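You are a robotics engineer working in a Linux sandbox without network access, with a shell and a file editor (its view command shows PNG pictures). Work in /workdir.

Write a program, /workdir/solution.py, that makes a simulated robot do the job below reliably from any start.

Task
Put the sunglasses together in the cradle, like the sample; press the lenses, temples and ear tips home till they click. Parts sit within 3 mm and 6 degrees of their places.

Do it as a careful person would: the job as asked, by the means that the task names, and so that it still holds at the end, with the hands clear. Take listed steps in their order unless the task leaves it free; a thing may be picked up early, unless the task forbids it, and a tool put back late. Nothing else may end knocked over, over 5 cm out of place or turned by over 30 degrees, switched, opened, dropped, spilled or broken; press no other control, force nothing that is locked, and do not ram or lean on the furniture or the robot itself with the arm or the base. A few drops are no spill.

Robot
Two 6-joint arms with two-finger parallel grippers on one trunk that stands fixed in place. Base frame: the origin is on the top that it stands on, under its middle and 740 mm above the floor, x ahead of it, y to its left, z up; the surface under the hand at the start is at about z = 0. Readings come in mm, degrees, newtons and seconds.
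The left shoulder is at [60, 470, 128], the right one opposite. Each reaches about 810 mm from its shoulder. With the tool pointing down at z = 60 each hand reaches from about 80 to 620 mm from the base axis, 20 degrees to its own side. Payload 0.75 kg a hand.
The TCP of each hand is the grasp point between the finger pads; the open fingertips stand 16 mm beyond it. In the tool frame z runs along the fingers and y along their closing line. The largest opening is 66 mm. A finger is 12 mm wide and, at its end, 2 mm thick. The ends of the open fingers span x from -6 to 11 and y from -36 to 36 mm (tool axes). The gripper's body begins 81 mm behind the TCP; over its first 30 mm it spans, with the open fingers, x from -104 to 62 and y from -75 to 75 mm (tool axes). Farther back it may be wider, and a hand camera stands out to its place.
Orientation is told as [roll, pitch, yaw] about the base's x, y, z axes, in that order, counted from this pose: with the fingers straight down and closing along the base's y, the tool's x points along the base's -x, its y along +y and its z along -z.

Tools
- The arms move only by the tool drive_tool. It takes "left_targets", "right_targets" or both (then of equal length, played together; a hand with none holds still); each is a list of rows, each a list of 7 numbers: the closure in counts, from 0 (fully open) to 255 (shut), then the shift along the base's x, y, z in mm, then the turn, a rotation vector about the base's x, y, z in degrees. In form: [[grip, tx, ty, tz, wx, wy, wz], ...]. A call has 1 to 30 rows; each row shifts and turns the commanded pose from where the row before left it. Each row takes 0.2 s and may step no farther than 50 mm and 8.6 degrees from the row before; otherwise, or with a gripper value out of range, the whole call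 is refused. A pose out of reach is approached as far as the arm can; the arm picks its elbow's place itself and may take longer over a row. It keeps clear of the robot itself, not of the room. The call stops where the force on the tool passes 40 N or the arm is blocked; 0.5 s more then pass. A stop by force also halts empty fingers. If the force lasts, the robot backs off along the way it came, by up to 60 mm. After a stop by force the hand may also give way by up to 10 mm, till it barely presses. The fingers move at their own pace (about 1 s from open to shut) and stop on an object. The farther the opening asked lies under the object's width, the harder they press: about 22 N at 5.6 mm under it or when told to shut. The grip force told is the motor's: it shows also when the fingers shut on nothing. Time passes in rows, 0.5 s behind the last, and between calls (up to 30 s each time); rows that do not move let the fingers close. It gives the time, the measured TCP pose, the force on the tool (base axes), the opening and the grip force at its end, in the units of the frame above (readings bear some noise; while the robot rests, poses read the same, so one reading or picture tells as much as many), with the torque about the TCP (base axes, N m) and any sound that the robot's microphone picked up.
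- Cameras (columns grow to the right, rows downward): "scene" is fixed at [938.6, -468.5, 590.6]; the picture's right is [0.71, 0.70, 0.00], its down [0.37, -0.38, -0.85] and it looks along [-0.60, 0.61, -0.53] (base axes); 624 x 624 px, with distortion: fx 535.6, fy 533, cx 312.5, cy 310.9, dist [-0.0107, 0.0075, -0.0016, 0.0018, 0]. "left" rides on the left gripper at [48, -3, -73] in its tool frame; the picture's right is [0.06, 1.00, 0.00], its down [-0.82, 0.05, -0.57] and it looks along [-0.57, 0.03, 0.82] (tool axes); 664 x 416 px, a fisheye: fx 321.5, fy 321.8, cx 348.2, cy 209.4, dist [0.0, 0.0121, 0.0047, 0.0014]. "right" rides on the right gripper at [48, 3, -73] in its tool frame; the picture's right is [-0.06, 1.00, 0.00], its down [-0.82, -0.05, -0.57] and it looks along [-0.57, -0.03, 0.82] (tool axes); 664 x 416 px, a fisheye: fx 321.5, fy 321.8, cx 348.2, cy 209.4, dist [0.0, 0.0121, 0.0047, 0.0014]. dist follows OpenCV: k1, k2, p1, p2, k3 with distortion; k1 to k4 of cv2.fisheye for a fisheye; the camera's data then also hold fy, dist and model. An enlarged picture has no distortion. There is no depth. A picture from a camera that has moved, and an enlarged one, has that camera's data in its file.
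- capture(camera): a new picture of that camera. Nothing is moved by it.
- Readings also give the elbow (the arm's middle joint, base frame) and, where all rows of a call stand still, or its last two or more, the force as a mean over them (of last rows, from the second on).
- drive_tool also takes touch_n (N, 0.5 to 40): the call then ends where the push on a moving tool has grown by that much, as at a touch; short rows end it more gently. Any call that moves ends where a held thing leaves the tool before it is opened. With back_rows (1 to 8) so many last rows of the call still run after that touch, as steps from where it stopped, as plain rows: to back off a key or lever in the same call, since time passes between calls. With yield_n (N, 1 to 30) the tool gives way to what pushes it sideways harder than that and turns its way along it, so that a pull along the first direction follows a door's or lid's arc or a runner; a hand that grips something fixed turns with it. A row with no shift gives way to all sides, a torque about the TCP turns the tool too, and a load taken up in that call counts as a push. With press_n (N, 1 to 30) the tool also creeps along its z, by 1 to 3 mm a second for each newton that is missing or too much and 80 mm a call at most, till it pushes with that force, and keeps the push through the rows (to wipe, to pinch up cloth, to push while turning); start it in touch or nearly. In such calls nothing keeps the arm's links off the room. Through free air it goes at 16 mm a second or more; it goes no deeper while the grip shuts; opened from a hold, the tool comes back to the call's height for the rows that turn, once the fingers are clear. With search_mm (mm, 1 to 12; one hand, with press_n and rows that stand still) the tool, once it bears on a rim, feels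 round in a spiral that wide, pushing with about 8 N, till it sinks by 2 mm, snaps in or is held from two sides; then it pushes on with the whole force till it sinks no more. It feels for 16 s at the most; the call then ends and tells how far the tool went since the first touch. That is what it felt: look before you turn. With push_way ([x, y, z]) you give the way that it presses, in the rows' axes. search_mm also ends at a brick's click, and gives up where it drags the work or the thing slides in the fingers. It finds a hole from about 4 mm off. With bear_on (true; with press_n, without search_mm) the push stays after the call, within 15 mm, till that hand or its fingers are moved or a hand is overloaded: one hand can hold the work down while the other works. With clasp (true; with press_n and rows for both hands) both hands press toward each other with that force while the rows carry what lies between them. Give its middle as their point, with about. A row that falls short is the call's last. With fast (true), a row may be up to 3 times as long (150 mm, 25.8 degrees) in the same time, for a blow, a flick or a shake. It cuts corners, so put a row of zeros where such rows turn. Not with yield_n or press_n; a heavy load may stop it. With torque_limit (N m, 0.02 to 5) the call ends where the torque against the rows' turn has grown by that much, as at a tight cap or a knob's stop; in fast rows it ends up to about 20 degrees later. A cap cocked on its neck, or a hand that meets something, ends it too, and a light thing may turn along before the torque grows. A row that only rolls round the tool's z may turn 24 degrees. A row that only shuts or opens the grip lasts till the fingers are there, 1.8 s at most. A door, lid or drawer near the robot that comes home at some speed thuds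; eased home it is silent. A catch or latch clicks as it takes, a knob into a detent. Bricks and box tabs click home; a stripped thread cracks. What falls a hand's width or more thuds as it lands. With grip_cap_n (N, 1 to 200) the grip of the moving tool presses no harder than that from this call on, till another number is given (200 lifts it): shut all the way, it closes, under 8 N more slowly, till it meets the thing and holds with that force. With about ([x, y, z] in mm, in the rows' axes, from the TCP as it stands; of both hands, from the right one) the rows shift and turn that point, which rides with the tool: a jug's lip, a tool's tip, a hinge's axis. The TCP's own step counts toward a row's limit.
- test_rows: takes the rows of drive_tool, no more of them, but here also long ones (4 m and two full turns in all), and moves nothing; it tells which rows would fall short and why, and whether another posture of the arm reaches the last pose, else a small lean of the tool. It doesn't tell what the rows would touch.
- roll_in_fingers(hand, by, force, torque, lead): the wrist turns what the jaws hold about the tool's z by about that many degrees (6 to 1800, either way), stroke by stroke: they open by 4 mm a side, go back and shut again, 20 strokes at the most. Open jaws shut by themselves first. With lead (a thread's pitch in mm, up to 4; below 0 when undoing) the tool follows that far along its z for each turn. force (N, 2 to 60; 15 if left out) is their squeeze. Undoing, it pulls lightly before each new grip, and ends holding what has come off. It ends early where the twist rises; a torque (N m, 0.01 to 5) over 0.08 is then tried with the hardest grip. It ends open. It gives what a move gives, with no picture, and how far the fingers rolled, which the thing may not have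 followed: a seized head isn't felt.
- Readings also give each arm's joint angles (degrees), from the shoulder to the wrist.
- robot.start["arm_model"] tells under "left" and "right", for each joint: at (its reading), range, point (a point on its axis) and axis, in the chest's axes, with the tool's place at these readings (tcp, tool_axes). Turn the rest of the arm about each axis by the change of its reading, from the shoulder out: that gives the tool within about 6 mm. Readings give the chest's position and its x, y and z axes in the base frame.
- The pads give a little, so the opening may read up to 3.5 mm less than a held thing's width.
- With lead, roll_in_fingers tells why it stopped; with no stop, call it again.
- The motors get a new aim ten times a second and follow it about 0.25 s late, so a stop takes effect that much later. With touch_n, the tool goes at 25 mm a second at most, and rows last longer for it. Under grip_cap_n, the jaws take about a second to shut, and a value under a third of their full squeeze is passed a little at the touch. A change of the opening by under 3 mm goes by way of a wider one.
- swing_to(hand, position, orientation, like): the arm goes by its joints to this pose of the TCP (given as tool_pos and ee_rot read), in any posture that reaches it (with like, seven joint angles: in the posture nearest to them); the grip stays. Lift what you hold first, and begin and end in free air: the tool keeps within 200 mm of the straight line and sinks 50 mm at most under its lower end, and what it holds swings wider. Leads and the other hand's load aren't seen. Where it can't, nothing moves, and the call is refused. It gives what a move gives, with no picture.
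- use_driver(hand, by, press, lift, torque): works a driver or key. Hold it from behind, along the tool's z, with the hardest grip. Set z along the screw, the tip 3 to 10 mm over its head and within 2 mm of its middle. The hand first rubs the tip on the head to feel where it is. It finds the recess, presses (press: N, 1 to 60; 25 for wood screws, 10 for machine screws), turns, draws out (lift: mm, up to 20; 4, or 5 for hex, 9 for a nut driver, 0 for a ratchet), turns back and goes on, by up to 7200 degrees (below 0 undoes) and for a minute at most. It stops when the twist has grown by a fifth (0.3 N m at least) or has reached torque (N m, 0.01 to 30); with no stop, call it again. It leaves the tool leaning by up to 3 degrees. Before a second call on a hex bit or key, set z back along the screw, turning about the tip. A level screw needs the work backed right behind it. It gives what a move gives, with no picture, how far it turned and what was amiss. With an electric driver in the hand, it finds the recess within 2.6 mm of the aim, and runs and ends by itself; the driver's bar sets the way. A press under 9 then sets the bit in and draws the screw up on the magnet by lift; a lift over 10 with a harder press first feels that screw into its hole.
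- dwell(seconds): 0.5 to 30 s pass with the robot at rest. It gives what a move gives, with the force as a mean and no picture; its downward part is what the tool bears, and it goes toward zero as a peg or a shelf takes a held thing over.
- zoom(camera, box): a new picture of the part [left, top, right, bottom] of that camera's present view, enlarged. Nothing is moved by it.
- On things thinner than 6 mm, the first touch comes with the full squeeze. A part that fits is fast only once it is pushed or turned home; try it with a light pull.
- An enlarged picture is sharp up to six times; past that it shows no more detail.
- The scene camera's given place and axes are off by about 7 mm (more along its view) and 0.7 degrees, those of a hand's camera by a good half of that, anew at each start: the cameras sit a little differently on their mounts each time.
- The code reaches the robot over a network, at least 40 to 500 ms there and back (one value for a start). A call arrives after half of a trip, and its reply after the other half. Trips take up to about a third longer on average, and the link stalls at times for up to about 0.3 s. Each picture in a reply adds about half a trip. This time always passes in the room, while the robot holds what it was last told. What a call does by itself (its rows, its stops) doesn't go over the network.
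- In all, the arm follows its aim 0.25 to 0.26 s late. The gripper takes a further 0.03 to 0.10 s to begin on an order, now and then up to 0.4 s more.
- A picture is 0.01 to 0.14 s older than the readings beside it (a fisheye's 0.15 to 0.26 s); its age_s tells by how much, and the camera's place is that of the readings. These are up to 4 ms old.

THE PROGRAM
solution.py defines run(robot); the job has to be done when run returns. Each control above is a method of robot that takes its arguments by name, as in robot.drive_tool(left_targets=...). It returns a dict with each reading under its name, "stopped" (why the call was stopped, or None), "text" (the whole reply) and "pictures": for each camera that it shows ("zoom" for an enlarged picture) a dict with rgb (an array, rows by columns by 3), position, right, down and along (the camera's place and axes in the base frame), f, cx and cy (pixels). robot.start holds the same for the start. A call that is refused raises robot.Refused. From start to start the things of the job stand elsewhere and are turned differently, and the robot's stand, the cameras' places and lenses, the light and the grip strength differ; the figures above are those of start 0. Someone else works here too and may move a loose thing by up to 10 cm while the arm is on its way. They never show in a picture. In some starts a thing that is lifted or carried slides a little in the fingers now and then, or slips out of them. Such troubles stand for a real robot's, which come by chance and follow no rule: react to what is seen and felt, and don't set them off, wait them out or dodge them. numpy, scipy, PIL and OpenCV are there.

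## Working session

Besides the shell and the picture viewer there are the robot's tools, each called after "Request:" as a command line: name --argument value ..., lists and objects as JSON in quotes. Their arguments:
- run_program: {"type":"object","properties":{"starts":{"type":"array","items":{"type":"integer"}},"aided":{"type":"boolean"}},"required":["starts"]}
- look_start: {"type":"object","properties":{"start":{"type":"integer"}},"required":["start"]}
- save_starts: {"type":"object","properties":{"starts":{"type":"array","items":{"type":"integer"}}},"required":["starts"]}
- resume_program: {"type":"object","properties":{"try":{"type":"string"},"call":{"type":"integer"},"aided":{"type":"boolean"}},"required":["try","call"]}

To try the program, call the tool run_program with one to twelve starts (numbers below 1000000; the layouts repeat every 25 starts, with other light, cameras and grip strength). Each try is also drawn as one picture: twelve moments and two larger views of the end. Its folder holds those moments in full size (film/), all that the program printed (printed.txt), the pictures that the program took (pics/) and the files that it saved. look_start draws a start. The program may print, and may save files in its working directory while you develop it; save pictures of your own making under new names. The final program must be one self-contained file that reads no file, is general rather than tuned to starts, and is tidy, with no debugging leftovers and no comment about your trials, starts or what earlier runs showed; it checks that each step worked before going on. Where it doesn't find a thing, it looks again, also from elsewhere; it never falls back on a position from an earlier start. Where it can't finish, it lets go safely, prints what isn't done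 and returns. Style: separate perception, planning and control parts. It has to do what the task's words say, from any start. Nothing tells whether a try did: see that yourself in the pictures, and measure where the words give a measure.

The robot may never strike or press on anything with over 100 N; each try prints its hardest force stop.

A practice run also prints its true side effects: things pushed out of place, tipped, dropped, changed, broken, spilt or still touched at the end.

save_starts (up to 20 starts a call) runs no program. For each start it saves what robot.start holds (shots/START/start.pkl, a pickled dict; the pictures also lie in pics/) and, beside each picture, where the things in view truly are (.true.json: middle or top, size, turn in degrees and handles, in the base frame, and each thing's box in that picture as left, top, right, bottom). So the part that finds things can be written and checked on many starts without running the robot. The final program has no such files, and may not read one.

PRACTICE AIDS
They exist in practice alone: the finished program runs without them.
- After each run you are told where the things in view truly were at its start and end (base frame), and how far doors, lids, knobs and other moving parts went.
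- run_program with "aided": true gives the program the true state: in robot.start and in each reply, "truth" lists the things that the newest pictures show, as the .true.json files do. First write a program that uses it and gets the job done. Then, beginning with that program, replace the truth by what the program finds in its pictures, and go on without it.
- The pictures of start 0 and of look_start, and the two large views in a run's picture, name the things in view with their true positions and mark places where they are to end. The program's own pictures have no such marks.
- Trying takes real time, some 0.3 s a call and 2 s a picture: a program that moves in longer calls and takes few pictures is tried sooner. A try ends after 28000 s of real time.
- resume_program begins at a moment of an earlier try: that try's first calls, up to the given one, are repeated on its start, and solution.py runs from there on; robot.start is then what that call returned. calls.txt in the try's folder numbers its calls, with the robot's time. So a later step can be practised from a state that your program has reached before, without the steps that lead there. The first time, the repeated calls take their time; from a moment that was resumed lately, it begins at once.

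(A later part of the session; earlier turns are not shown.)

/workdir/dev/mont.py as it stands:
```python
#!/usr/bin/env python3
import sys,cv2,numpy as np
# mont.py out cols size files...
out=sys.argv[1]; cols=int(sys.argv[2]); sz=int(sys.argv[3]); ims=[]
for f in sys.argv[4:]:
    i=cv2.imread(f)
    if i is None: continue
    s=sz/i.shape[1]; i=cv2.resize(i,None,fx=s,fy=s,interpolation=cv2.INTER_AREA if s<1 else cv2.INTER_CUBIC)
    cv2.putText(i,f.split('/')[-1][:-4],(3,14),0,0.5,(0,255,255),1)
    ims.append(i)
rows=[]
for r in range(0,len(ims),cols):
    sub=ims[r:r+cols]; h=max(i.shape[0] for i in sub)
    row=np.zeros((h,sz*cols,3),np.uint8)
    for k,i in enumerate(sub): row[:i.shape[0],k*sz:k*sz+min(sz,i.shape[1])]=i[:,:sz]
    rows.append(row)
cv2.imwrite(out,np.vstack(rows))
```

Request:
run_program --starts '[3,4,12,1]'

```text
start 3: the program ran to its end; ended at 1 s after 1 calls; force stops 0; side effects: none; picture: runs/018_start3/film.png
truly, at the start (base frame, mm): frame cradle middle [212.0, 35.0, 11.0], turned -88.0 degrees; sunglasses frame middle [397.0, -5.0, 7.0], turned 111.0 degrees; left tinted lens middle [319.0, -178.0, 19.0], turned 104.0 degrees; right tinted lens middle [340.0, -264.0, 19.0], turned 104.0 degrees; left temple middle [239.0, 302.0, 62.0], turned 73.0 degrees; right temple middle [262.0, 377.0, 62.0], turned 73.0 degrees; ear tip middle [327.0, 274.0, 41.0], turned 73.0 degrees; ear tip middle [350.0, 351.0, 41.0], turned 73.0 degrees; job tray middle [294.0, 326.0, 14.0], turned 73.0 degrees; job tray middle [286.0, -231.0, 8.0], turned 104.0 degrees; mounted sample middle [56.0, 162.0, 90.0], turned 102.0 degrees
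truly, at the end (base frame, mm): frame cradle middle [212.0, 35.0, 11.0], turned -88.0 degrees; sunglasses frame middle [397.0, -5.0, 7.0], turned 111.0 degrees; left tinted lens middle [319.0, -178.0, 19.0], turned 104.0 degrees; right tinted lens middle [340.0, -264.0, 19.0], turned 104.0 degrees; left temple middle [239.0, 302.0, 62.0], turned 73.0 degrees; right temple middle [262.0, 377.0, 62.0], turned 73.0 degrees; ear tip middle [327.0, 274.0, 41.0], turned 73.0 degrees; ear tip middle [350.0, 351.0, 41.0], turned 73.0 degrees; job tray middle [294.0, 326.0, 14.0], turned 73.0 degrees; job tray middle [286.0, -231.0, 8.0], turned 104.0 degrees; mounted sample middle [56.0, 162.0, 90.0], turned 102.0 degrees
Traceback (most recent call last):
  File "solution.py", line 1755, in run
    try: main(j)
         ~~~~^^^
  File "solution.py", line 1748, in main
    def main(j): j.run()
                 ~~~~~^^
  File "solution.py", line 1447, in run
    self.prepare()
    ~~~~~~~~~~~~^^
  File "solution.py", line 1464, in prepare
    arm.aim = arm.posture(pose(TOOL_DOWN, (x, y, max(z + 15, 260))))
              ~~~~~~~~~~~^^^^^^^^^^^^^^^^^^^^^^^^^^^^^^^^^^^^^^^^^^^
  File "solution.py", line 1361, in posture
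    raise Trouble(f"a place is out of the {self.side} arm's reach")
<run_path>.Trouble: a place is out of the right arm's reach

END mounted 0 calls 1 real 1 cpu 0

start 4: the program ran to its end; ended at 323 s after 301 calls; force stops 0; side effects: none; picture: runs/018_start4/film.png
truly, at the start (base frame, mm): frame cradle middle [301.0, 16.0, 11.0], turned 24.0 degrees; sunglasses frame middle [160.0, -281.0, 14.0], turned -26.0 degrees; left tinted lens middle [343.0, -234.0, 19.0], turned 93.0 degrees; right tinted lens middle [348.0, -322.0, 19.0], turned 93.0 degrees; left temple middle [385.0, 246.0, 62.0], turned 86.0 degrees; right temple middle [390.0, 325.0, 62.0], turned 86.0 degrees; ear tip middle [477.0, 240.0, 41.0], turned 86.0 degrees; ear tip middle [482.0, 319.0, 41.0], turned 86.0 degrees; job tray middle [301.0, -281.0, 8.0], turned 93.0 degrees; mounted sample middle [111.0, -45.0, 90.0], turned 85.0 degrees; job tray middle [432.0, 283.0, 14.0], turned 86.0 degrees
truly, at the end (base frame, mm): frame cradle middle [301.0, 16.0, 11.0], turned 24.0 degrees; sunglasses frame middle [302.0, 16.0, 21.0], turned 25.0 degrees; left tinted lens middle [270.0, 1.0, 19.0], turned 25.0 degrees; right tinted lens middle [333.0, 31.0, 19.0], turned 26.0 degrees; left temple middle [236.0, -4.0, 71.0], turned 24.0 degrees; right temple middle [358.0, 54.0, 71.0], turned 25.0 degrees; ear tip middle [241.0, -10.0, 134.0], turned 25.0 degrees; ear tip middle [359.0, 47.0, 134.0], turned 24.0 degrees; job tray middle [301.0, -281.0, 8.0], turned 93.0 degrees; job tray middle [434.0, 283.0, 14.0], turned 87.0 degrees; face cloth middle [242.0, 758.0, 19.0], its own corners [[196.0, 859.0, 3.0], [189.0, 722.0, 6.0], [279.0, 630.0, 3.0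], [319.0, 810.0, 4.0]], 32% lying open
.19  0.31  0.34]
  [233] l sees left temple 0.47! n131 [0.12 0.5  0.2 ] [ 0.  -0.3 -0.5] tr 0.50
  [233] l sees left temple 0.52 n128 [ 0.08 -2.17  0.21] [-1.8 -0.3 -0.6] tr 0.86
CHECKPOINT right ear tip 233 t 245.4
TRANSFER right ear tip left 10 12 0.51 right temple
  [237] l sees right ear tip 0.97 n160 [ 0.42  0.   -0.75] [ 0.  -0.  -0.2] tr 0.61
  [241] l sees right ear tip 0.98 n207 [ 0.03 -0.01 -0.65] [ 0.1 -0.  -0. ] tr 0.54
     settle [ 2.81 -0.61 -8.58]
     settle [ 0.49  0.14 -0.5 ]
     settle [ 1.53  0.08 -5.39]
     settle [0.73 0.29 0.68]
   width 8.9
  [247] l sees right ear tip 0.98 n129 [-0.06 -0.43  0.2 ] [ 0.6 -1.3 -0.4] tr 1.44
  [250] l sees right ear tip 0.99 n132 [-0.03 -0.05 -0.01] [-0.4  0.1 -0.2] tr 0.07
  [252] l sees right temple 0.53 n72 [-0.05  0.21  0.08] [-0.  -0.1  0.1] tr 0.22
  [255] l sees right temple 0.75 n110 [-0.05 -0.01  0.1 ] [ 0.1  0.  -0.4] tr 0.20
     settle [ 0.16  0.99 -6.46]
     settle [ 0.06  0.68 -0.76]
     settle [-0.87 -1.07  0.43]
     settle [-0.78 -1.12  0.35]
     settle [-0.39 -0.54  0.24]
     settle [-0.52 -0.33  0.25]
     settle [-0.43 -0.23  0.25]
   lower (0, 0) [ 0.12 -0.11  9.13]
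   press 2 [ 1.24 -0.99  3.6 ]
  [264] EXTRA ['heard: snap'] None
   press 5 [ 0.17  0.48 -0.35]
  [269] l sees right ear tip 1.00 n194 [ 0.56 -1.01  0.1 ] [ 0.1 -0.2  0.2] tr 1.10
CHECKPOINT left ear tip 269 t 282.8
TRANSFER left ear tip left 10 0 0.5 left temple
  [272] l sees left ear tip 0.99 n162 [ 1.12  0.5  -0.27] [ 0.  -0.2 -0.1] tr 1.17
  [276] l sees left ear tip 0.49! n199 [ 0.15 -0.46 -0.12] [-0.8  0.1 -0.4] tr 0.44
  [276] l sees left ear tip 0.97 n218 [ 0.14 -0.44 -0.09] [-0.6  0.6 10.6] tr 3.30
     settle [ 0.57 -0.18 -7.86]
     settle [ 0.91 -0.37  0.36]
     settle [ 0.97 -0.43 -4.64]
     settle [ 0.08 -0.1  -0.96]
     settle [-0.62  0.33 -0.42]
   width 9.6
  [283] l sees left ear tip 1.00 n117 [-0.52 -2.49  0.34] [-5.3  1.3 11. ] tr 5.12
  [286] l sees left ear tip 0.99 n121 [ 0.01 -0.03  0.11] [-0.2 -0.2  0.2] tr 0.06
  [288] l sees left temple 0.64 n58 [ 0.26  0.31 -0.26] [ 1.2 -0.2  0.3] tr 1.74
  [291] l sees left temple 0.67 n49 [0.38 0.62 0.09] [ 0.4 -0.1  0.1] tr 0.63
     settle [ 0.42 -0.39 -4.4 ]
     settle [ 0.47 -0.04  0.35]
   lower (0, 0) [ 0.2  -0.64  9.66]
   press 2 [ 0.46 -0.78  2.91]
  [295] EXTRA ['heard: snap'] None
   press 5 [ 0.2  -0.56 -0.77]
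  [300] l sees left ear tip 0.72 n186 [ 0.58 -1.51 -0.54] [ 0.8 -0.2  0.8] tr 1.93
END mounted 7 calls 301 real 510 cpu 13

start 12: the program ran to its end; ended at 390 s after 347 calls; force stops 0; side effects: none; picture: runs/018_start12/film.png
truly, at the start (base frame, mm): frame cradle middle [339.0, 7.0, 11.0], turned -168.0 degrees; sunglasses frame middle [135.0, -324.0, 12.0], turned -35.0 degrees; left tinted lens middle [325.0, -269.0, 19.0], turned 113.0 degrees; right tinted lens middle [360.0, -351.0, 19.0], turned 113.0 degrees; left temple middle [245.0, 214.0, 62.0], turned 77.0 degrees; right temple middle [262.0, 290.0, 62.0], turned 77.0 degrees; ear tip middle [334.0, 192.0, 41.0], turned 77.0 degrees; ear tip middle [352.0, 270.0, 41.0], turned 77.0 degrees; job tray middle [297.0, 242.0, 14.0], turned 77.0 degrees; job tray middle [301.0, -328.0, 8.0], turned 113.0 degrees; mounted sample middle [-4.0, -173.0, 90.0], turned 91.0 degrees
truly, at the end (base frame, mm): frame cradle middle [339.0, 7.0, 11.0], turned -168.0 degrees; sunglasses frame middle [339.0, 6.0, 21.0], turned -166.0 degrees; left tinted lens middle [372.0, 14.0, 19.0], turned -166.0 degrees; right tinted lens middle [305.0, -2.0, 19.0], turned -166.0 degrees; left temple middle [407.0, 13.0, 71.0], turned -165.0 degrees; right temple middle [275.0, -20.0, 71.0], turned -168.0 degrees; ear tip middle [403.0, 19.0, 134.0], turned -166.0 degrees; ear tip middle [276.0, -12.0, 134.0], turned -166.0 degrees; job tray middle [301.0, -328.0, 8.0], turned 113.0 degrees; job tray middle [298.0, 242.0, 14.0], turned 77.0 degrees; face cloth middle [142.0, 708.0, 19.0], its own corners [[96.0, 809.0, 3.0], [89.0, 672.0, 6.0], [179.0, 580.0, 3.0], [219.0, 760.0,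 4.0]], 32% lying open
4.19 -4.46]
     settle [0.07 0.42 0.47]
   lower (0, 0) [ 0.28 -0.57  4.66]
   lower (0, 0) [ 0.62 -1.8   5.08]
   lower (0, 0) [ 0.42 -1.12  1.57]
  [276] EXTRA ['heard: snap'] None
   press 2 [ 0.23 -1.24  0.8 ]
  [281] l sees right temple 0.61 n121 [-0.28  1.47  0.17] [0.  0.1 0.5] tr 1.43
CHECKPOINT left ear tip 281 t 311.2
TRANSFER left ear tip left 10 24 0.71 left temple
  [285] l sees left ear tip 1.00 n157 [ 0.17  0.55 -0.21] [0.4 0.  0.1] tr 0.40
  [289] l sees left ear tip 1.00 n211 [-0.02  0.23  0.14] [0.3 0.  0.2] tr 0.26
     settle [ -4.07   0.13 -11.08]
     settle [-0.03 -0.05  0.16]
     settle [-2.08 -0.14 -4.4 ]
     settle [-0.21  0.94 -0.07]
   width 9.2
  [295] l sees left ear tip 1.00 n97 [-0.82  0.41 -0.06] [ 0.5 -0.3  0.2] tr 1.04
  [298] l sees left ear tip 1.00 n113 [-0.08  0.07 -0.13] [-0.1  0.1 -0. ] tr 0.10
  [300] l sees left temple 0.81 n91 [-0.08 -0.68  0.  ] [ 0.3 -0.   0.5] tr 1.01
  [303] l sees left temple 0.85 n101 [ 0.13 -0.06  0.  ] [ 0.2 -0.   0.2] tr 0.23
     settle [ 0.49  0.25 -1.61]
     settle [ 0.44  0.54 -1.03]
     settle [ 0.64  0.47 -0.52]
     settle [-0.11 -0.34 -0.72]
   lower (0, 0) [ 0.91 -0.67 10.31]
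   press 2 [ 0.37 -0.62  4.76]
  [309] EXTRA ['heard: snap'] None
   press 5 [0.14 1.38 0.3 ]
  [310] EXTRA ['heard: pop'] None
  [314] l sees left ear tip 1.00 n201 [-0.44 -0.1   0.35] [-0.1  0.5 -0.3] tr 0.48
CHECKPOINT right ear tip 314 t 349.2
TRANSFER right ear tip left 10 12 0.54 right temple
  [317] l sees right ear tip 1.00 n145 [-0.2  -0.08 -0.35] [ 0.2  0.1 -0.2] tr 0.45
  [321] l sees right ear tip 1.00 n226 [ 0.1   0.3  -0.08] [0.2 0.1 0.1] tr 0.26
     settle [-1.25  0.33 -9.37]
     settle [-0.54  0.2  -0.89]
     settle [-1.59  0.16 -5.78]
     settle [-1.36  0.68  0.11]
   width 9.0
  [327] l sees right ear tip 1.00 n85 [-0.79  0.25 -0.08] [ 0.2 -0.3  0.9] tr 0.95
  [330] l sees right ear tip 1.00 n95 [-0.03  0.02 -0.2 ] [-0.1  0.1 -0.2] tr 0.09
  [332] l sees right temple 0.50 n78 [0.59 0.69 0.07] [-0.1 -0.1  0.2] tr 0.89
  [335] l sees right temple 0.64 n106 [ 0.23  0.46 -0.04] [ 0.  -0.1  0.3] tr 0.39
     settle [ 0.05  0.16 -5.63]
     settle [ 0.29 -0.27 -1.23]
     settle [ 0.06  0.31 -1.03]
   lower (0, 0) [ 0.05 -0.9  11.82]
   lower (0, 0) [-0.05 -0.72  8.81]
   press 2 [ 0.12 -0.52  1.87]
  [341] EXTRA ['heard: snap'] None
   press 5 [ 0.04 -0.47 -0.08]
  [346] l sees right ear tip 1.00 n194 [-0.06  1.46 -0.21] [ 0.5  0.4 -0.6] tr 1.23
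END mounted 7 calls 347 real 604 cpu 14

start 1: the program ran to its end; ended at 228 s after 173 calls; force stops 0; side effects: none; picture: runs/018_start1/film.png
truly, at the start (base frame, mm): frame cradle middle [177.0, 9.0, 11.0], turned -57.0 degrees; sunglasses frame middle [-46.0, -279.0, 17.0], turned -14.0 degrees; left tinted lens middle [82.0, -241.0, 19.0], turned 88.0 degrees; right tinted lens middle [79.0, -330.0, 19.0], turned 88.0 degrees; left temple middle [5.0, 255.0, 62.0], turned 65.0 degrees; right temple middle [39.0, 326.0, 62.0], turned 65.0 degrees; ear tip middle [88.0, 215.0, 41.0], turned 65.0 degrees; ear tip middle [123.0, 288.0, 41.0], turned 65.0 degrees; job tray middle [63.0, 271.0, 14.0], turned 65.0 degrees; job tray middle [36.0, -284.0, 8.0], turned 88.0 degrees
truly, at the end (base frame, mm): frame cradle middle [177.0, 9.0, 11.0], turned -57.0 degrees; sunglasses frame middle [178.0, 9.0, 21.0], turned -56.0 degrees; left tinted lens middle [159.0, 38.0, 19.0], turned -56.0 degrees; right tinted lens middle [197.0, -20.0, 19.0], turned -56.0 degrees; left temple middle [5.0, 255.0, 62.0], turned 65.0 degrees; right temple middle [39.0, 326.0, 62.0], turned 65.0 degrees; ear tip middle [88.0, 215.0, 41.0], turned 65.0 degrees; ear tip middle [123.0, 288.0, 41.0], turned 65.0 degrees; job tray middle [63.0, 271.0, 14.0], turned 65.0 degrees; mounted sample middle [-205.0, 21.0, 90.0], turned 100.0 degrees; job tray middle [36.0, -284.0, 8.0], turned 88.0 degrees; face cloth middle [-58.0, 758.0, 19.0], its own corners [[-104.0, 859.0, 3.0], [-111.0, 722.0, 6.0], [-21.0, 630.0, 3.0], [19.0, 810.0, 4.0]], 32% lying open
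38]
     settle [-0.04  0.46  0.66]
   lower (0, 0) [-0.13 -0.07  2.09]
     settle [-0.14  5.37 -8.68]
     settle [-1.76  0.42 -5.41]
     settle [-0.03 -0.04 -0.61]
  [155] EXTRA ['heard: snap'] None
   press 2 [ 0.06 -0.52  0.45]
  [161] r sees frame 0.71 n368 [-0.38  0.86 -0.14] [-0.  -0.1  0.5] tr 1.46
CHECKPOINT right temple 161 t 208.6
TRANSFER right temple left 5.5 0 1.34 frame
  [166] l sees right temple 0.71 n89 [ 1.09  2.21 -0.46] [-0.1  0.1  0.1] tr 2.69
  [170] l sees right temple 0.80 n182 [-0.67  0.36  0.45] [ 0.1  0.3 -0.3] tr 0.54
     settle [-1.2  -1.13 -8.48]
     settle [ 0.32  1.73 -0.55]
     settle [0.4  1.18 0.29]
     settle [ 0.4   1.16 -4.71]
  [173] EXTRA ["left hand out of reach, approached as far as the arm can: row 1 (row 1: the arm would meet the robot's body; short by 5.0 mm and 0.0 degrees)"] None
right temple: the left arm stopped: out of reach
Traceback (most recent call last):
  File "solution.py", line 1755, in run
    try: main(j)
         ~~~~^^^
  File "solution.py", line 1748, in main
    def main(j): j.run()
                 ~~~~~^^
  File "solution.py", line 1450, in run
    self.mount(name)
    ~~~~~~~~~~^^^^^^
  File "solution.py", line 1743, in mount_
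    def mount_(j,name): save(j,name); return _mount(j,name)
                                             ~~~~~~^^^^^^^^
  File "solution.py", line 1538, in mount
    if self.move(name):
       ~~~~~~~~~^^^^^^
  File "solution.py", line 1558, in move
    self.take(arm, transfer)
    ~~~~~~~~~^^^^^^^^^^^^^^^
  File "solution.py", line 1591, in take
    if not arm.settle(carry(grasp(), FINGERTIP), FINGERTIP, (1.8, 1.8, 0.9)):
           ~~~~~~~~~~^^^^^^^^^^^^^^^^^^^^^^^^^^^^^^^^^^^^^^^^^^^^^^^^^^^^^^^
  File "solution.py", line 1401, in settle
    self.nudge(miss, point)
    ~~~~~~~~~~^^^^^^^^^^^^^
  File "solution.py", line 1745, in nudge_
    d=dict(n=a.robot.n+1,side=a.side,way=way,point=point,touch=may_touch,q0=a.joints,aim0=a.aim,sag=a.sag); _nudge(a,way,point,may_touch); NUDGES.append(dict(d,q1=a.joints,aim1=a.aim))
                                                                                                            ~~~~~~^^^^^^^^^^^^^^^^^^^^^^^
  File "solution.py", line 1388, in nudge
    self.drive([aim])
    ~~~~~~~~~~^^^^^^^
  File "solution.py", line 1328, in drive
    raise Trouble(f"the {self.side} arm stopped: {reply['stopped'] or 'out of reach'}")
<run_path>.Trouble: the left arm stopped: out of reach

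END mounted 3 calls 173 real 319 cpu 10
```

```bash
cd /workdir; for s in 4 12; do echo == $s; grep -v "settle" runs/018_start$s/printed.txt | cut -c1-120 | head -100; done
```

```text
== 4
  [7] l sees left 1.00 n275 [-2.88 -1.13  0.45] [0.4 0.1 0.4] tr 2.84
  [10] l sees left 1.00 n214 [-0.11 -0.08  0.39] [ 0.1  0.1 -0. ] tr 0.22
  [14] r sees right 1.00 n267 [-5.36 -1.67  2.08] [-0.4  0.1 -0.2] tr 4.57
  [17] r sees right 1.00 n213 [ 0.72  0.11 -1.28] [-0.1 -0.1 -0. ] tr 0.40
  [23] l confirm sample False score 0.86 0.22 0.14 0.12 [ 111. -126.   30.] 84 0
  [25] l confirm lens tray False score 0.78 0.17 0.00 0.00 0.36 0.37 0.00 0.46 0.00 0.00 0.23 0.40 0.48 [  42. -195.    
  [27] l confirm temple tray True score 0.92 0.95 0.58 1.00 1.00 [430. 303.  -0.] 89 0
  [32] l confirm sample True score 0.85 0.63 0.27 [122. -48.  30.] 88 0
  [34] l confirm cradle True score 0.94 1.00 [308.  23.  14.] 27 0
  [39] l confirm lens tray True score 0.99 0.83 0.93 0.30 0.33 [ 327. -270.    0.] 97 0
  [44] l confirm frame True score 0.97 0.93 0.22 0.15 0.10 0.24 0.25 [ 183. -277.    9.] -23 7
CHECKPOINT frame 44 t 42.7
TRANSFER frame right 16.7 0 0.54 cradle
  [48] r sees cradle 1.00 n216 [-15.82  -8.44  -2.2 ] [ 1.8  2.9 -7.8] tr 21.68
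  [51] r sees frame 0.99 n325 [-6.31  2.11  2.05] [ 0.   0.3 -0.2] tr 7.03
  [55] r sees frame 0.92 n384 [ 0.37 -1.35 -0.56] [-0.4  0.  -0.2] tr 1.53
  [59] r sees frame 0.93 n446 [ 0.12 -0.08  0.18] [-0.1 -0.  -0. ] tr 0.27
   width 16.2
  [66] r sees frame 0.88 n318 [-0.23 -0.18  0.16] [-0.3  0.  -0.1] tr 0.28
  [69] r sees frame 0.90 n343 [-0.81 -0.06 -4.57] [-0.   3.6 -0.1] tr 8.32
  [71] r sees cradle 0.99 n185 [ 0.32 -1.27  0.32] [ 0.1  0.1 -0. ] tr 1.36
  [74] r sees cradle 0.98 n128 [-0.07 -0.26  0.02] [0. 0. 0.] tr 0.28
   lower (0, 0) [-0.4   0.66  4.34]
   lower (0, 0) [-0.32  0.75  3.34]
  [82] r sees frame 0.96 n484 [-0.12  1.09 -0.22] [-0.2 -0.1  0. ] tr 1.17
CHECKPOINT right lens 82 t 86.8
TRANSFER right lens right 37.2 8 1.05 frame
  [86] r sees right lens 0.94 n180 [ 0.51  2.49 -1.35] [ 0.  -0.  -0.2] tr 2.69
  [90] r sees right lens 0.95 n263 [ 0.04  0.13 -0.12] [-0.1  0.1 -0.1] tr 0.16
   width 35.6
  [97] r sees right lens 0.81 n203 [-0.09  0.58 -0.1 ] [-0.3  0.2 -0.1] tr 0.62
  [100] r sees right lens 0.93 n216 [-0.01  0.03 -0.14] [-0.4  0.4  0.1] tr 0.27
  [102] r sees frame 0.88 n146 [0.14 0.37 0.34] [-0.2  0.1 -0.3] tr 0.43
  [105] r sees frame 0.91 n203 [-0.17 -0.19  0.02] [ 0.   0.3 -0. ] tr 0.38
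   lower (0, 0) [ 0.69 -0.    1.55]
   press 2 [-0.5  -3.4   1.06]
  [114] EXTRA ['heard: snap'] None
   press 5 [-0.76 -3.63 -0.04]
  [120] r sees frame 0.74 n324 [ 0.3  -2.1   0.62] [0.2 0.4 0.2] tr 2.07
CHECKPOINT left lens 120 t 126.1
TRANSFER left lens right 37.2 0 0.78 frame
  [124] r sees left lens 0.99 n193 [ 0.26  0.46 -0.23] [-0.1  0.  -0.2] tr 0.57
  [128] r sees left lens 1.00 n267 [-0.19 -0.07 -0.06] [-0.1  0.  -0. ] tr 0.21
   width 35.6
  [134] r sees left lens 0.89 n198 [0.04 0.7  0.08] [-0.9  0.   0.1] tr 0.76
  [137] r sees left lens 0.92 n179 [-0.07  0.03  0.11] [-0.1  0.1 -0.1] tr 0.07
  [139] r sees frame 0.92 n226 [ 0.09 -0.55  0.04] [0.1 0.1 0.1] tr 0.66
  [142] r sees frame 0.76 n315 [ 0.14 -0.21  0.05] [ 0.2 -0.2  0.1] tr 0.38
   lower (0, 0) [0.17 0.73 1.74]
   press 2 [ 1.49 -0.18  1.66]
  [151] EXTRA ['heard: snap'] None
   press 5 [ 1.23 -0.26 -0.41]
  [157] r sees frame 0.73 n421 [0.25 0.16 0.24] [ 0.2 -0.   0.2] tr 0.49
CHECKPOINT right temple 157 t 164.2
TRANSFER right temple left 5.5 10 0.58 frame
  [162] l sees right temple 0.76 n166 [-2.3  -0.11  0.12] [0.2 0.4 0.7] tr 2.34
  [166] l sees right temple 0.87 n215 [ 0.3  -0.14 -0.37] [0.2 0.1 0.2] tr 0.50
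   width 5.3
  [172] l sees right temple 0.85 n227 [ 0.19 -0.09  0.09] [-0.4 -0.6  0.5] tr 0.82
  [175] l sees right temple 0.87 n235 [-0.1   0.38 -0.83] [ 0.   0.2 -0.1] tr 0.88
  [177] l sees frame 0.66 n225 [-1.15  0.81  0.32] [ 0.  -0.3  0.2] tr 1.44
  [180] l sees frame 0.57 n181 [-0.3  -0.17 -0.25] [-0.  -0.2  0.1] tr 0.38
   lower (0, 0) [-0.5   0.9   2.44]
  [184] EXTRA ['heard: snap'] None
   press 2 [-0.79  1.38  0.06]
  [189] l sees right temple 0.67 n169 [0.18 0.58 0.07] [-0.5  0.1 -0.4] tr 1.10
CHECKPOINT left temple 189 t 201.7
TRANSFER left temple left 5.5 0 0.34 frame
  [192] l sees left temple 0.67 n106 [-0.69 -0.23  0.01] [ 0.  -0.   0.3] tr 0.76
  [196] l sees left temple 0.78 n213 [-0.06 -0.03 -0.09] [ 0.  -0.1  0.4] tr 0.18
   width 5.6
  [202] l sees left temple 0.78 n212 [-0.22  0.66  0.43] [-0.3  0.1 -0.3] tr 0.23
  [205] l sees left temple 0.75 n226 [-0.09  1.07 -1.04] [0.6 0.2 0.7] tr 1.08
  [207] l sees frame 0.86 n136 [-0.17  0.68 -0.08] [0.3 0.1 0.4] tr 0.50
  [210] l sees frame 0.80 n86 [-0.37  0.2  -0.31] [ 0.1 -0.1  0.1] tr 0.52
   lower (0, 0) [ 0.66 -1.71  6.86]
   lower (0, 0) [ 0.73 -1.83  6.97]
   lower (0, 0) [ 0.83 -1.98  6.91]
   lower (0, 0) [ 1.17 -3.11  6.2 ]
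  [218] l sees frame 0.82 n131 [-0.22  0.4  -0.1 ] [0.1 0.1 0.2] tr 0.32
   lower (0, 0) [ 0.31 -0.04  3.38]
   press 2 [-0.2   0.28  0.98]
  [228] EXTRA ['heard: snap'] None
   press 5 [-0.19  0.31  0.34]
  [233] l sees left temple 0.47! n131 [0.12 0.5  0.2 ] [ 0.  -0.3 -0.5] tr 0.50
  [233] l sees left temple 0.52 n128 [ 0.08 -2.17  0.21] [-1.8 -0.3 -0.6] tr 0.86
CHECKPOINT right ear tip 233 t 245.4
TRANSFER right ear tip left 10 12 0.51 right temple
  [237] l sees right ear tip 0.97 n160 [ 0.42  0.   -0.75] [ 0.  -0.  -0.2] tr 0.61
  [241] l sees right ear tip 0.98 n207 [ 0.03 -0.01 -0.65] [ 0.1 -0.  -0. ] tr 0.54
   width 8.9
  [247] l sees right ear tip 0.98 n129 [-0.06 -0.43  0.2 ] [ 0.6 -1.3 -0.4] tr 1.44
  [250] l sees right ear tip 0.99 n132 [-0.03 -0.05 -0.01] [-0.4  0.1 -0.2] tr 0.07
  [252] l sees right temple 0.53 n72 [-0.05  0.21  0.08] [-0.  -0.1  0.1] tr 0.22
  [255] l sees right temple 0.75 n110 [-0.05 -0.01  0.1 ] [ 0.1  0.  -0.4] tr 0.20
   lower (0, 0) [ 0.12 -0.11  9.13]
   press 2 [ 1.24 -0.99  3.6 ]
  [264] EXTRA ['heard: snap'] None
   press 5 [ 0.17  0.48 -0.35]
  [269] l sees right ear tip 1.00 n194 [ 0.56 -1.01  0.1 ] [ 0.1 -0.2  0.2] tr 1.10
== 12
  [7] l sees left 1.00 n298 [ 2.21 -3.81  3.85] [-0.  -0.2  0.4] tr 4.83
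  [10] l sees left 0.99 n213 [-0.27 -0.08  0.57] [-0.   0.  -0.1] tr 0.23
  [14] r sees right 0.92 n284 [ 0.26 -0.06  0.38] [-0.5 -0.4 -0.2] tr 0.49
  [17] r sees right 1.00 n213 [-0.25  0.02  0.56] [-0.1  0.  -0. ] tr 0.23
  [23] l confirm sample False score 0.90 0.00 0.00 [ -21. -186.   30.] 90 0
  [25] l confirm temple tray True score 0.81 0.20 0.31 1.00 1.00 [302. 246.  -0.] 77 0
  [30] l confirm sample False score 0.85 0.00 0.00 [   6. -168.   30.] 90 0
  [32] l confirm cradle True score 0.99 1.00 0.12 [347.  12.  14.] -167 0
  [37] l confirm lens tray True score 0.98 0.94 0.91 0.43 0.34 [ 309. -325.    0.] 113 0
  [42] l confirm frame True score 1.00 0.91 0.25 0.12 0.11 0.19 0.11 [ 142. -323.    7.] -35 7
  [50] l confirm sample False score 0.76 0.49 0.10 0.14 0.08 0.08 [   6. -171.   30.] 90 0
  [71] r confirm sample False score 0.81 0.13 0.48 [  27. -177.   30.] -90 0
CHECKPOINT frame 71 t 74.7
TRANSFER frame right 16.7 0 0.69 cradle
  [74] r sees cradle 1.00 n211 [-2.63 18.85 -6.81] [ 3.3  1.3 -0.7] tr 20.65
  [77] r sees frame 0.98 n396 [ 7.85  4.62 -1.37] [-0.1 -1.   0. ] tr 9.31
  [81] r sees frame 0.92 n373 [ 0.04 -0.31  0.27] [ 0.3 -0.  -0.2] tr 0.66
  [85] r sees frame 0.91 n433 [-0.01 -0.16 -0.4 ] [-0.1  0.1 -0.2] tr 0.45
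   width 16.4
  [91] r sees frame 0.94 n277 [0.15 0.22 0.33] [0.4 0.  0.1] tr 0.39
  [94] r sees frame 0.92 n325 [ 0.28 -0.01  0.21] [ 0.1 -0.1 -0. ] tr 0.08
  [96] r sees cradle 1.00 n160 [-0.23  0.22 -0.19] [ 0.1  0.  -0. ] tr 0.27
  [99] r sees cradle 0.98 n112 [-0.02  0.18 -0.24] [ 0. -0. -0.] tr 0.32
   lower (0, 0) [0.24 1.19 3.37]
  [107] r sees frame 0.92 n432 [-0.56 -1.29  0.25] [ 0.1 -0.1 -0.1] tr 1.52
CHECKPOINT left lens 107 t 116.8
TRANSFER left lens right 37.2 -8 1.23 frame
  [111] r sees left lens 0.96 n185 [-0.22 -0.23  0.24] [-0.1  0.2  0.1] tr 0.33
  [115] r sees left lens 0.94 n257 [-0.12  0.14  0.56] [-0.1  0.1 -0.1] tr 0.24
   width 35.5
  [121] r sees left lens 0.96 n191 [-0.11 -0.34  0.2 ] [-0.5 -0.1 -0.1] tr 0.38
  [124] r sees left lens 0.84 n199 [-0.03 -0.01 -0.01] [-0.6 -1.3 -0.1] tr 0.18
  [126] r sees frame 1.00 n224 [-0.36 -0.03  0.36] [0.3 0.4 0.2] tr 0.39
  [129] r sees frame 0.94 n304 [-0.12  0.42  0.19] [0.1 0.  0.1] tr 0.46
   lower (0, 0) [0.65 0.88 2.15]
  [135] r sees frame 0.91 n347 [-0.47 -0.31 -0.05] [ 0.  -0.2 -0. ] tr 0.62
   lower (0, 0) [ 0.07 -0.08  2.19]
  [145] EXTRA ['heard: snap'] None
   press 2 [-0.56 -0.82  0.59]
  [156] r sees frame 0.90 n429 [ 0.18 -0.28 -0.02] [-0.   0.3 -0. ] tr 0.38
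CHECKPOINT right lens 156 t 166.0
TRANSFER right lens right 37.2 4 0.81 frame
  [161] r sees right lens 0.97 n190 [-0.22 -0.39  0.09] [-0.   0.   0.1] tr 0.46
  [165] r sees right lens 0.96 n266 [-0.25 -0.19  0.11] [ 0.  0. -0.] tr 0.33
   width 35.5
  [171] r sees right lens 1.00 n199 [ 0.05 -1.36  0.15] [-0.1  0.1  0.8] tr 1.46
  [174] r sees right lens 0.96 n181 [ 0.13 -0.03  0.1 ] [-0.2 -0.1 -0.1] tr 0.11
  [176] r sees frame 0.93 n224 [ 0.22  0.36 -0.11] [ 0.2 -0.2 -0. ] tr 0.48
  [179] r sees frame 0.87 n340 [0.05 0.03 0.09] [-0.1  0.  -0.1] tr 0.09
   lower (0, 0) [-0.18  0.03  2.19]
   press 2 [0.35 0.41 1.27]
  [193] EXTRA ['heard: snap'] None
   press 5 [0.52 0.29 0.26]
  [199] r sees frame 0.80 n388 [ 1.06  0.38 -0.03] [-0.1 -0.2  0. ] tr 1.07
CHECKPOINT left temple 199 t 215.2
TRANSFER left temple left 5.5 10 0.73 frame
  [204] l sees left temple 0.66 n134 [-1.53 -1.27  1.25] [-0.3  0.6  0.5] tr 1.43
  [208] l sees left temple 0.87 n218 [ 0.12 -0.6   0.11] [ 0.1  0.1 -0. ] tr 0.51
   width 5.4
  [214] l sees left temple 0.76 n234 [ 0.31 -0.13  0.31] [-0.1  0.9 -1. ] tr 1.70
  [217] l sees left temple 0.81 n240 [ 0.08 -0.24  0.18] [ 0.1 -0.1 -0. ] tr 0.15
  [219] l sees frame 0.82 n162 [-0.13  0.34  0.01] [ 0.  -0.1  0. ] tr 0.33
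  [222] l sees frame 0.67 n119 [ 0.13 -0.01  0.13] [ 0.1 -0.   0. ] tr 0.17
   lower (0, 0) [-0.19 -0.71  4.03]
  [233] EXTRA ['heard: snap'] None
   press 2 [-0.32 -0.25 -0.08]
  [238] l sees left temple 0.74 n188 [ 0.16 -0.93  0.37] [-0.8  0.1  1.1] tr 0.70
CHECKPOINT right temple 238 t 264.0
TRANSFER right temple left 5.5 0 0.46 frame
  [241] l sees right temple 0.74 n93 [ 0.07  0.45 -0.03] [0.2 0.  0.2] tr 0.16
  [245] l sees right temple 0.85 n189 [ 0.05 -0.41  0.18] [ 0.1  0.1 -0.1] tr 0.35
   width 5.6
  [253] l sees right temple 0.70 n202 [-0.35  0.03 -0.13] [ 1.  -0.5  1.3] tr 1.43
  [256] l sees right temple 0.77 n235 [-0.11 -2.17  0.83] [-1.6  0.1 -1.4] tr 0.92
  [258] l sees frame 0.95 n183 [ 0.44 -0.13  0.46] [ 0.2 -0.1 -0.1] tr 0.50
  [261] l sees frame 0.90 n151 [0.31 0.1  0.04] [ 0.1  0.1 -0.1] tr 0.35
   lower (0, 0) [-0.23 -0.8   6.97]
   lower (0, 0) [ 0.25 -1.65  7.39]
   lower (0, 0) [ 0.46 -2.63  6.89]
   lower (0, 0) [ 0.62 -2.91  7.18]
  [271] l sees frame 0.96 n180 [ 0.3  -0.02  0.3 ] [-0.  -0.1  0.5] tr 0.68
   lower (0, 0) [ 0.28 -0.57  4.66]
   lower (0, 0) [ 0.62 -1.8   5.08]
   lower (0, 0) [ 0.42 -1.12  1.57]
  [276] EXTRA ['heard: snap'] None
   press 2 [ 0.23 -1.24  0.8 ]
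  [281] l sees right temple 0.61 n121 [-0.28  1.47  0.17] [0.  0.1 0.5] tr 1.43
CHECKPOINT left ear tip 281 t 311.2
TRANSFER left ear tip left 10 24 0.71 left temple
  [285] l sees left ear tip 1.00 n157 [ 0.17  0.55 -0.21] [0.4 0.  0.1] tr 0.40
  [289] l sees left ear tip 1.00 n211 [-0.02  0.23  0.14] [0.3 0.  0.2] tr 0.26
   width 9.2
  [295] l sees left ear tip 1.00 n97 [-0.82  0.41 -0.06] [ 0.5 -0.3  0.2] tr 1.04
  [298] l sees left ear tip 1.00 n113 [-0.08  0.07 -0.13] [-0.1  0.1 -0. ] tr 0.10
  [300] l sees left temple 0.81 n91 [-0.08 -0.68  0.  ] [ 0.3 -0.   0.5] tr 1.01
  [303] l sees left temple 0.85 n101 [ 0.13 -0.06  0.  ] [ 0.2 -0.   0.2] tr 0.23
   lower (0, 0) [ 0.91 -0.67 10.31]
   press 2 [ 0.37 -0.62  4.76]
  [309] EXTRA ['heard: snap'] None
   press 5 [0.14 1.38 0.3 ]
```

```bash
cd /workdir/runs/018_start4; python3 /workdir/dev/mont.py /tmp/m.jpg 3 600 ov_0233.jpg ov_0252.jpg ov_0272.jpg ov_0276.jpg ov_0283.jpg ov_0288.jpg ov_0291.jpg ov_0300.jpg ov_0255.jpg
```

```text
(no output)
```

View /tmp/m.jpg

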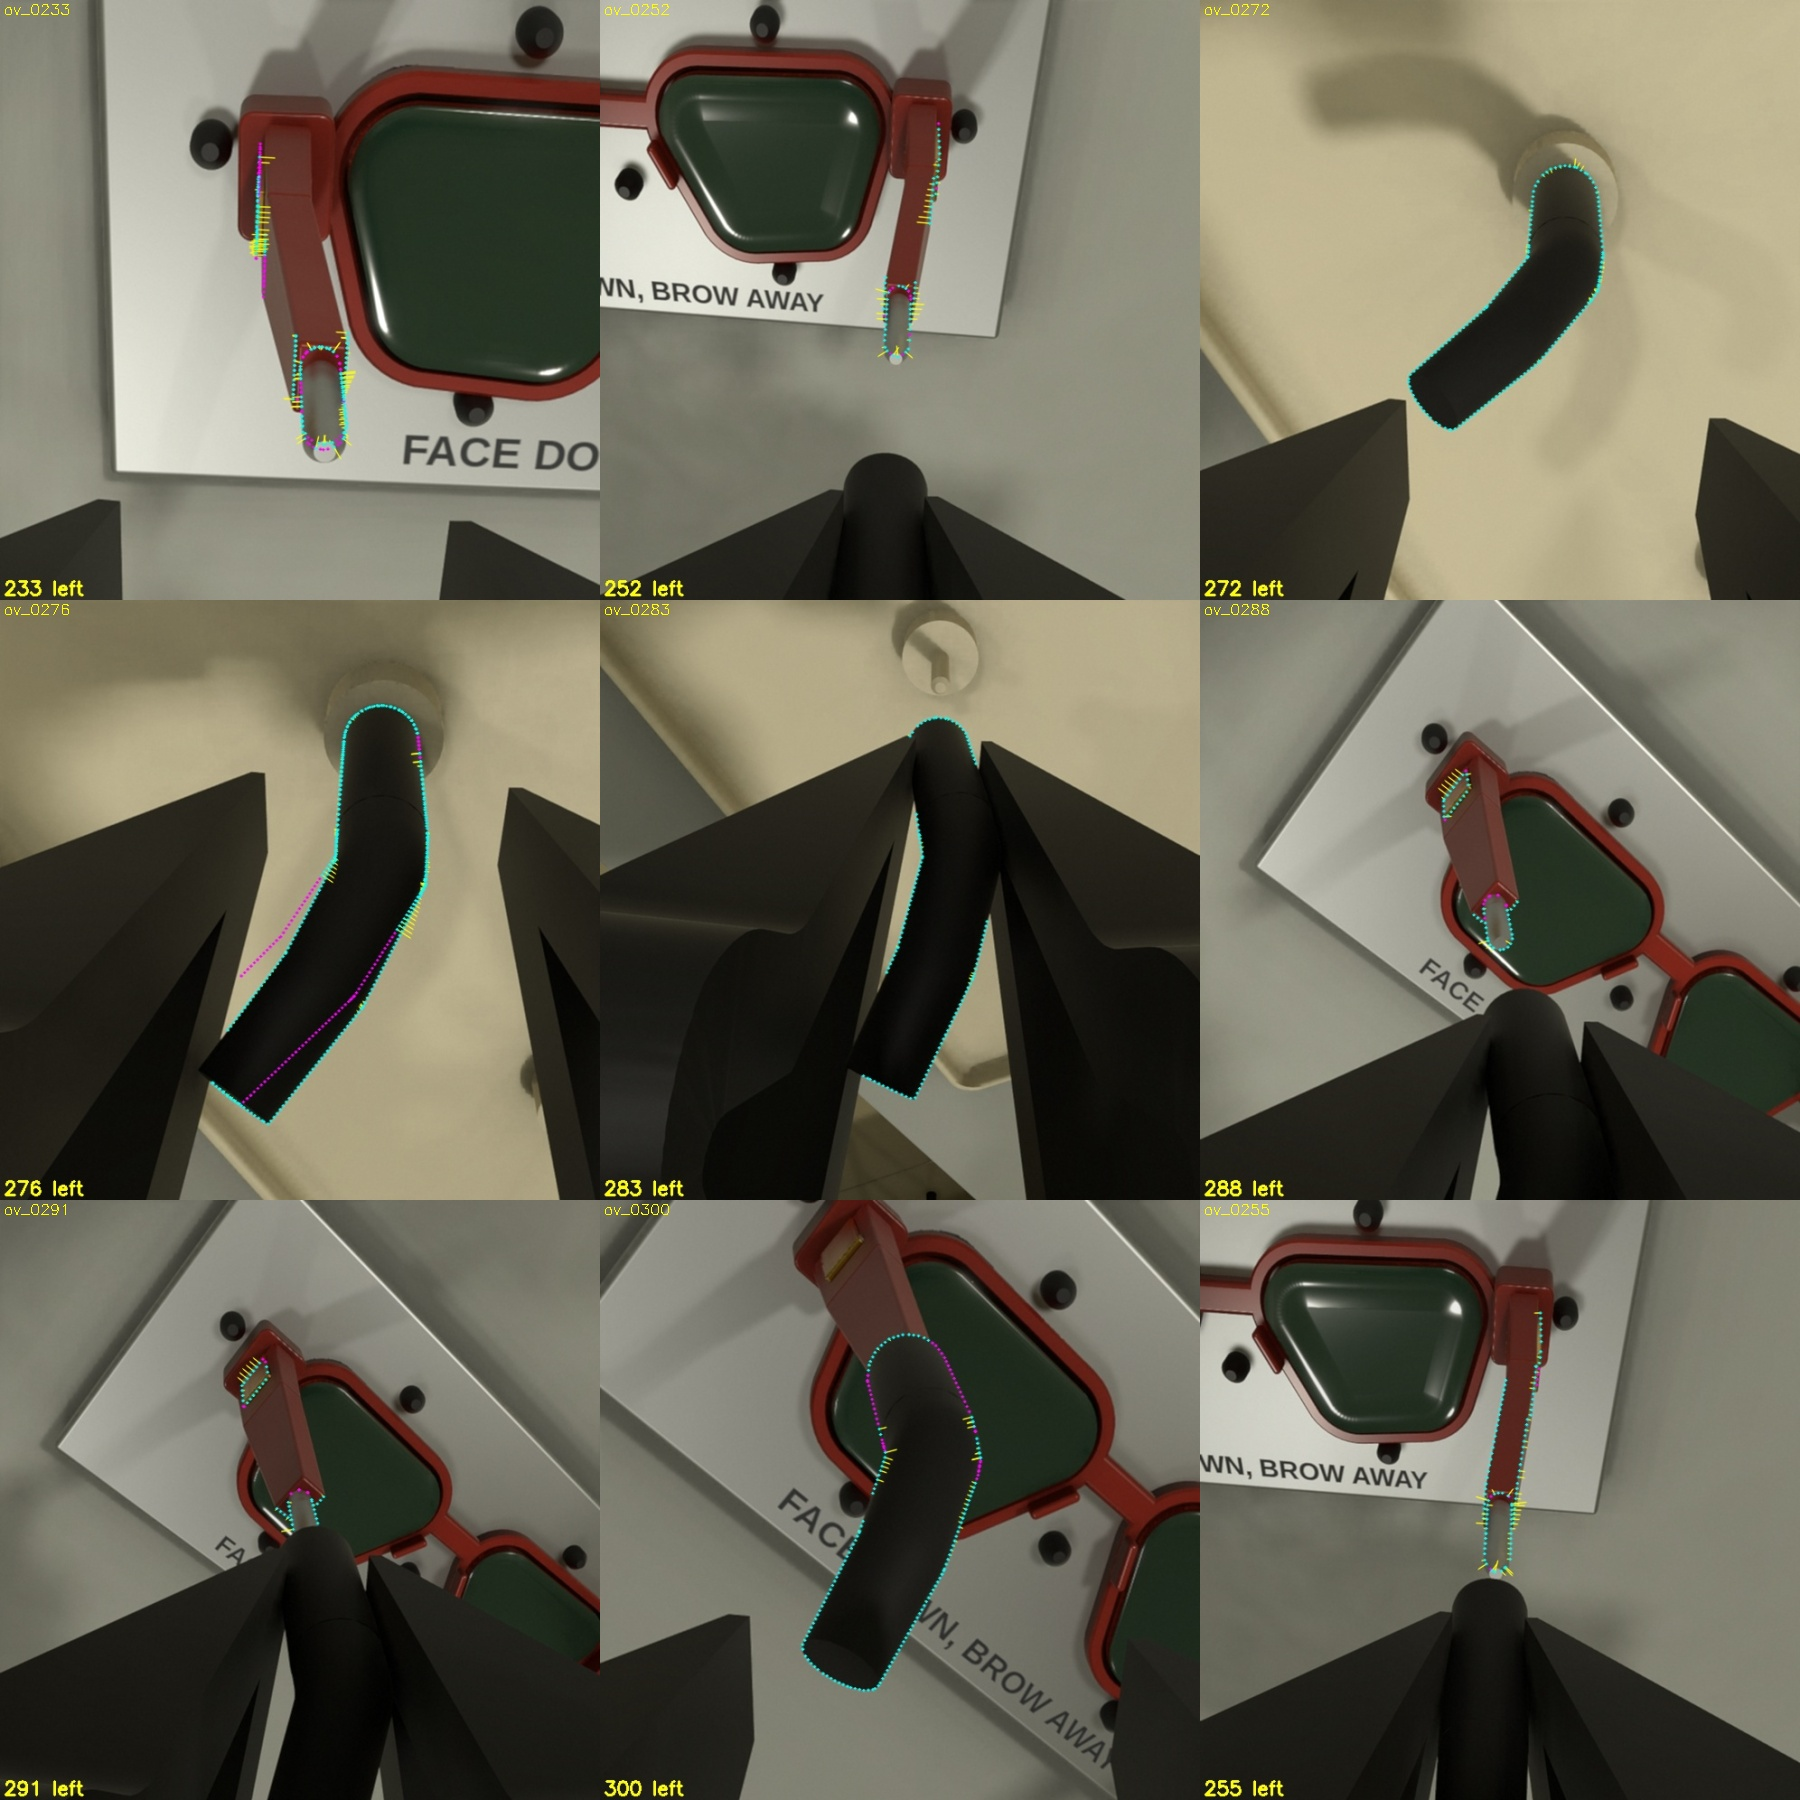

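```bash
cd /workdir/runs; grep -h "confirm sample" 018_start1/printed.txt; python3 /workdir/dev/mont.py /tmp/m.jpg 3 600 018_start12/ov_00{23,30,50,71}.jpg 018_start4/ov_00{23,32}.jpg
```

```text
  [42] l confirm sample True score 0.79 0.59 0.19 [-202.    4.   30.] 101 0
```

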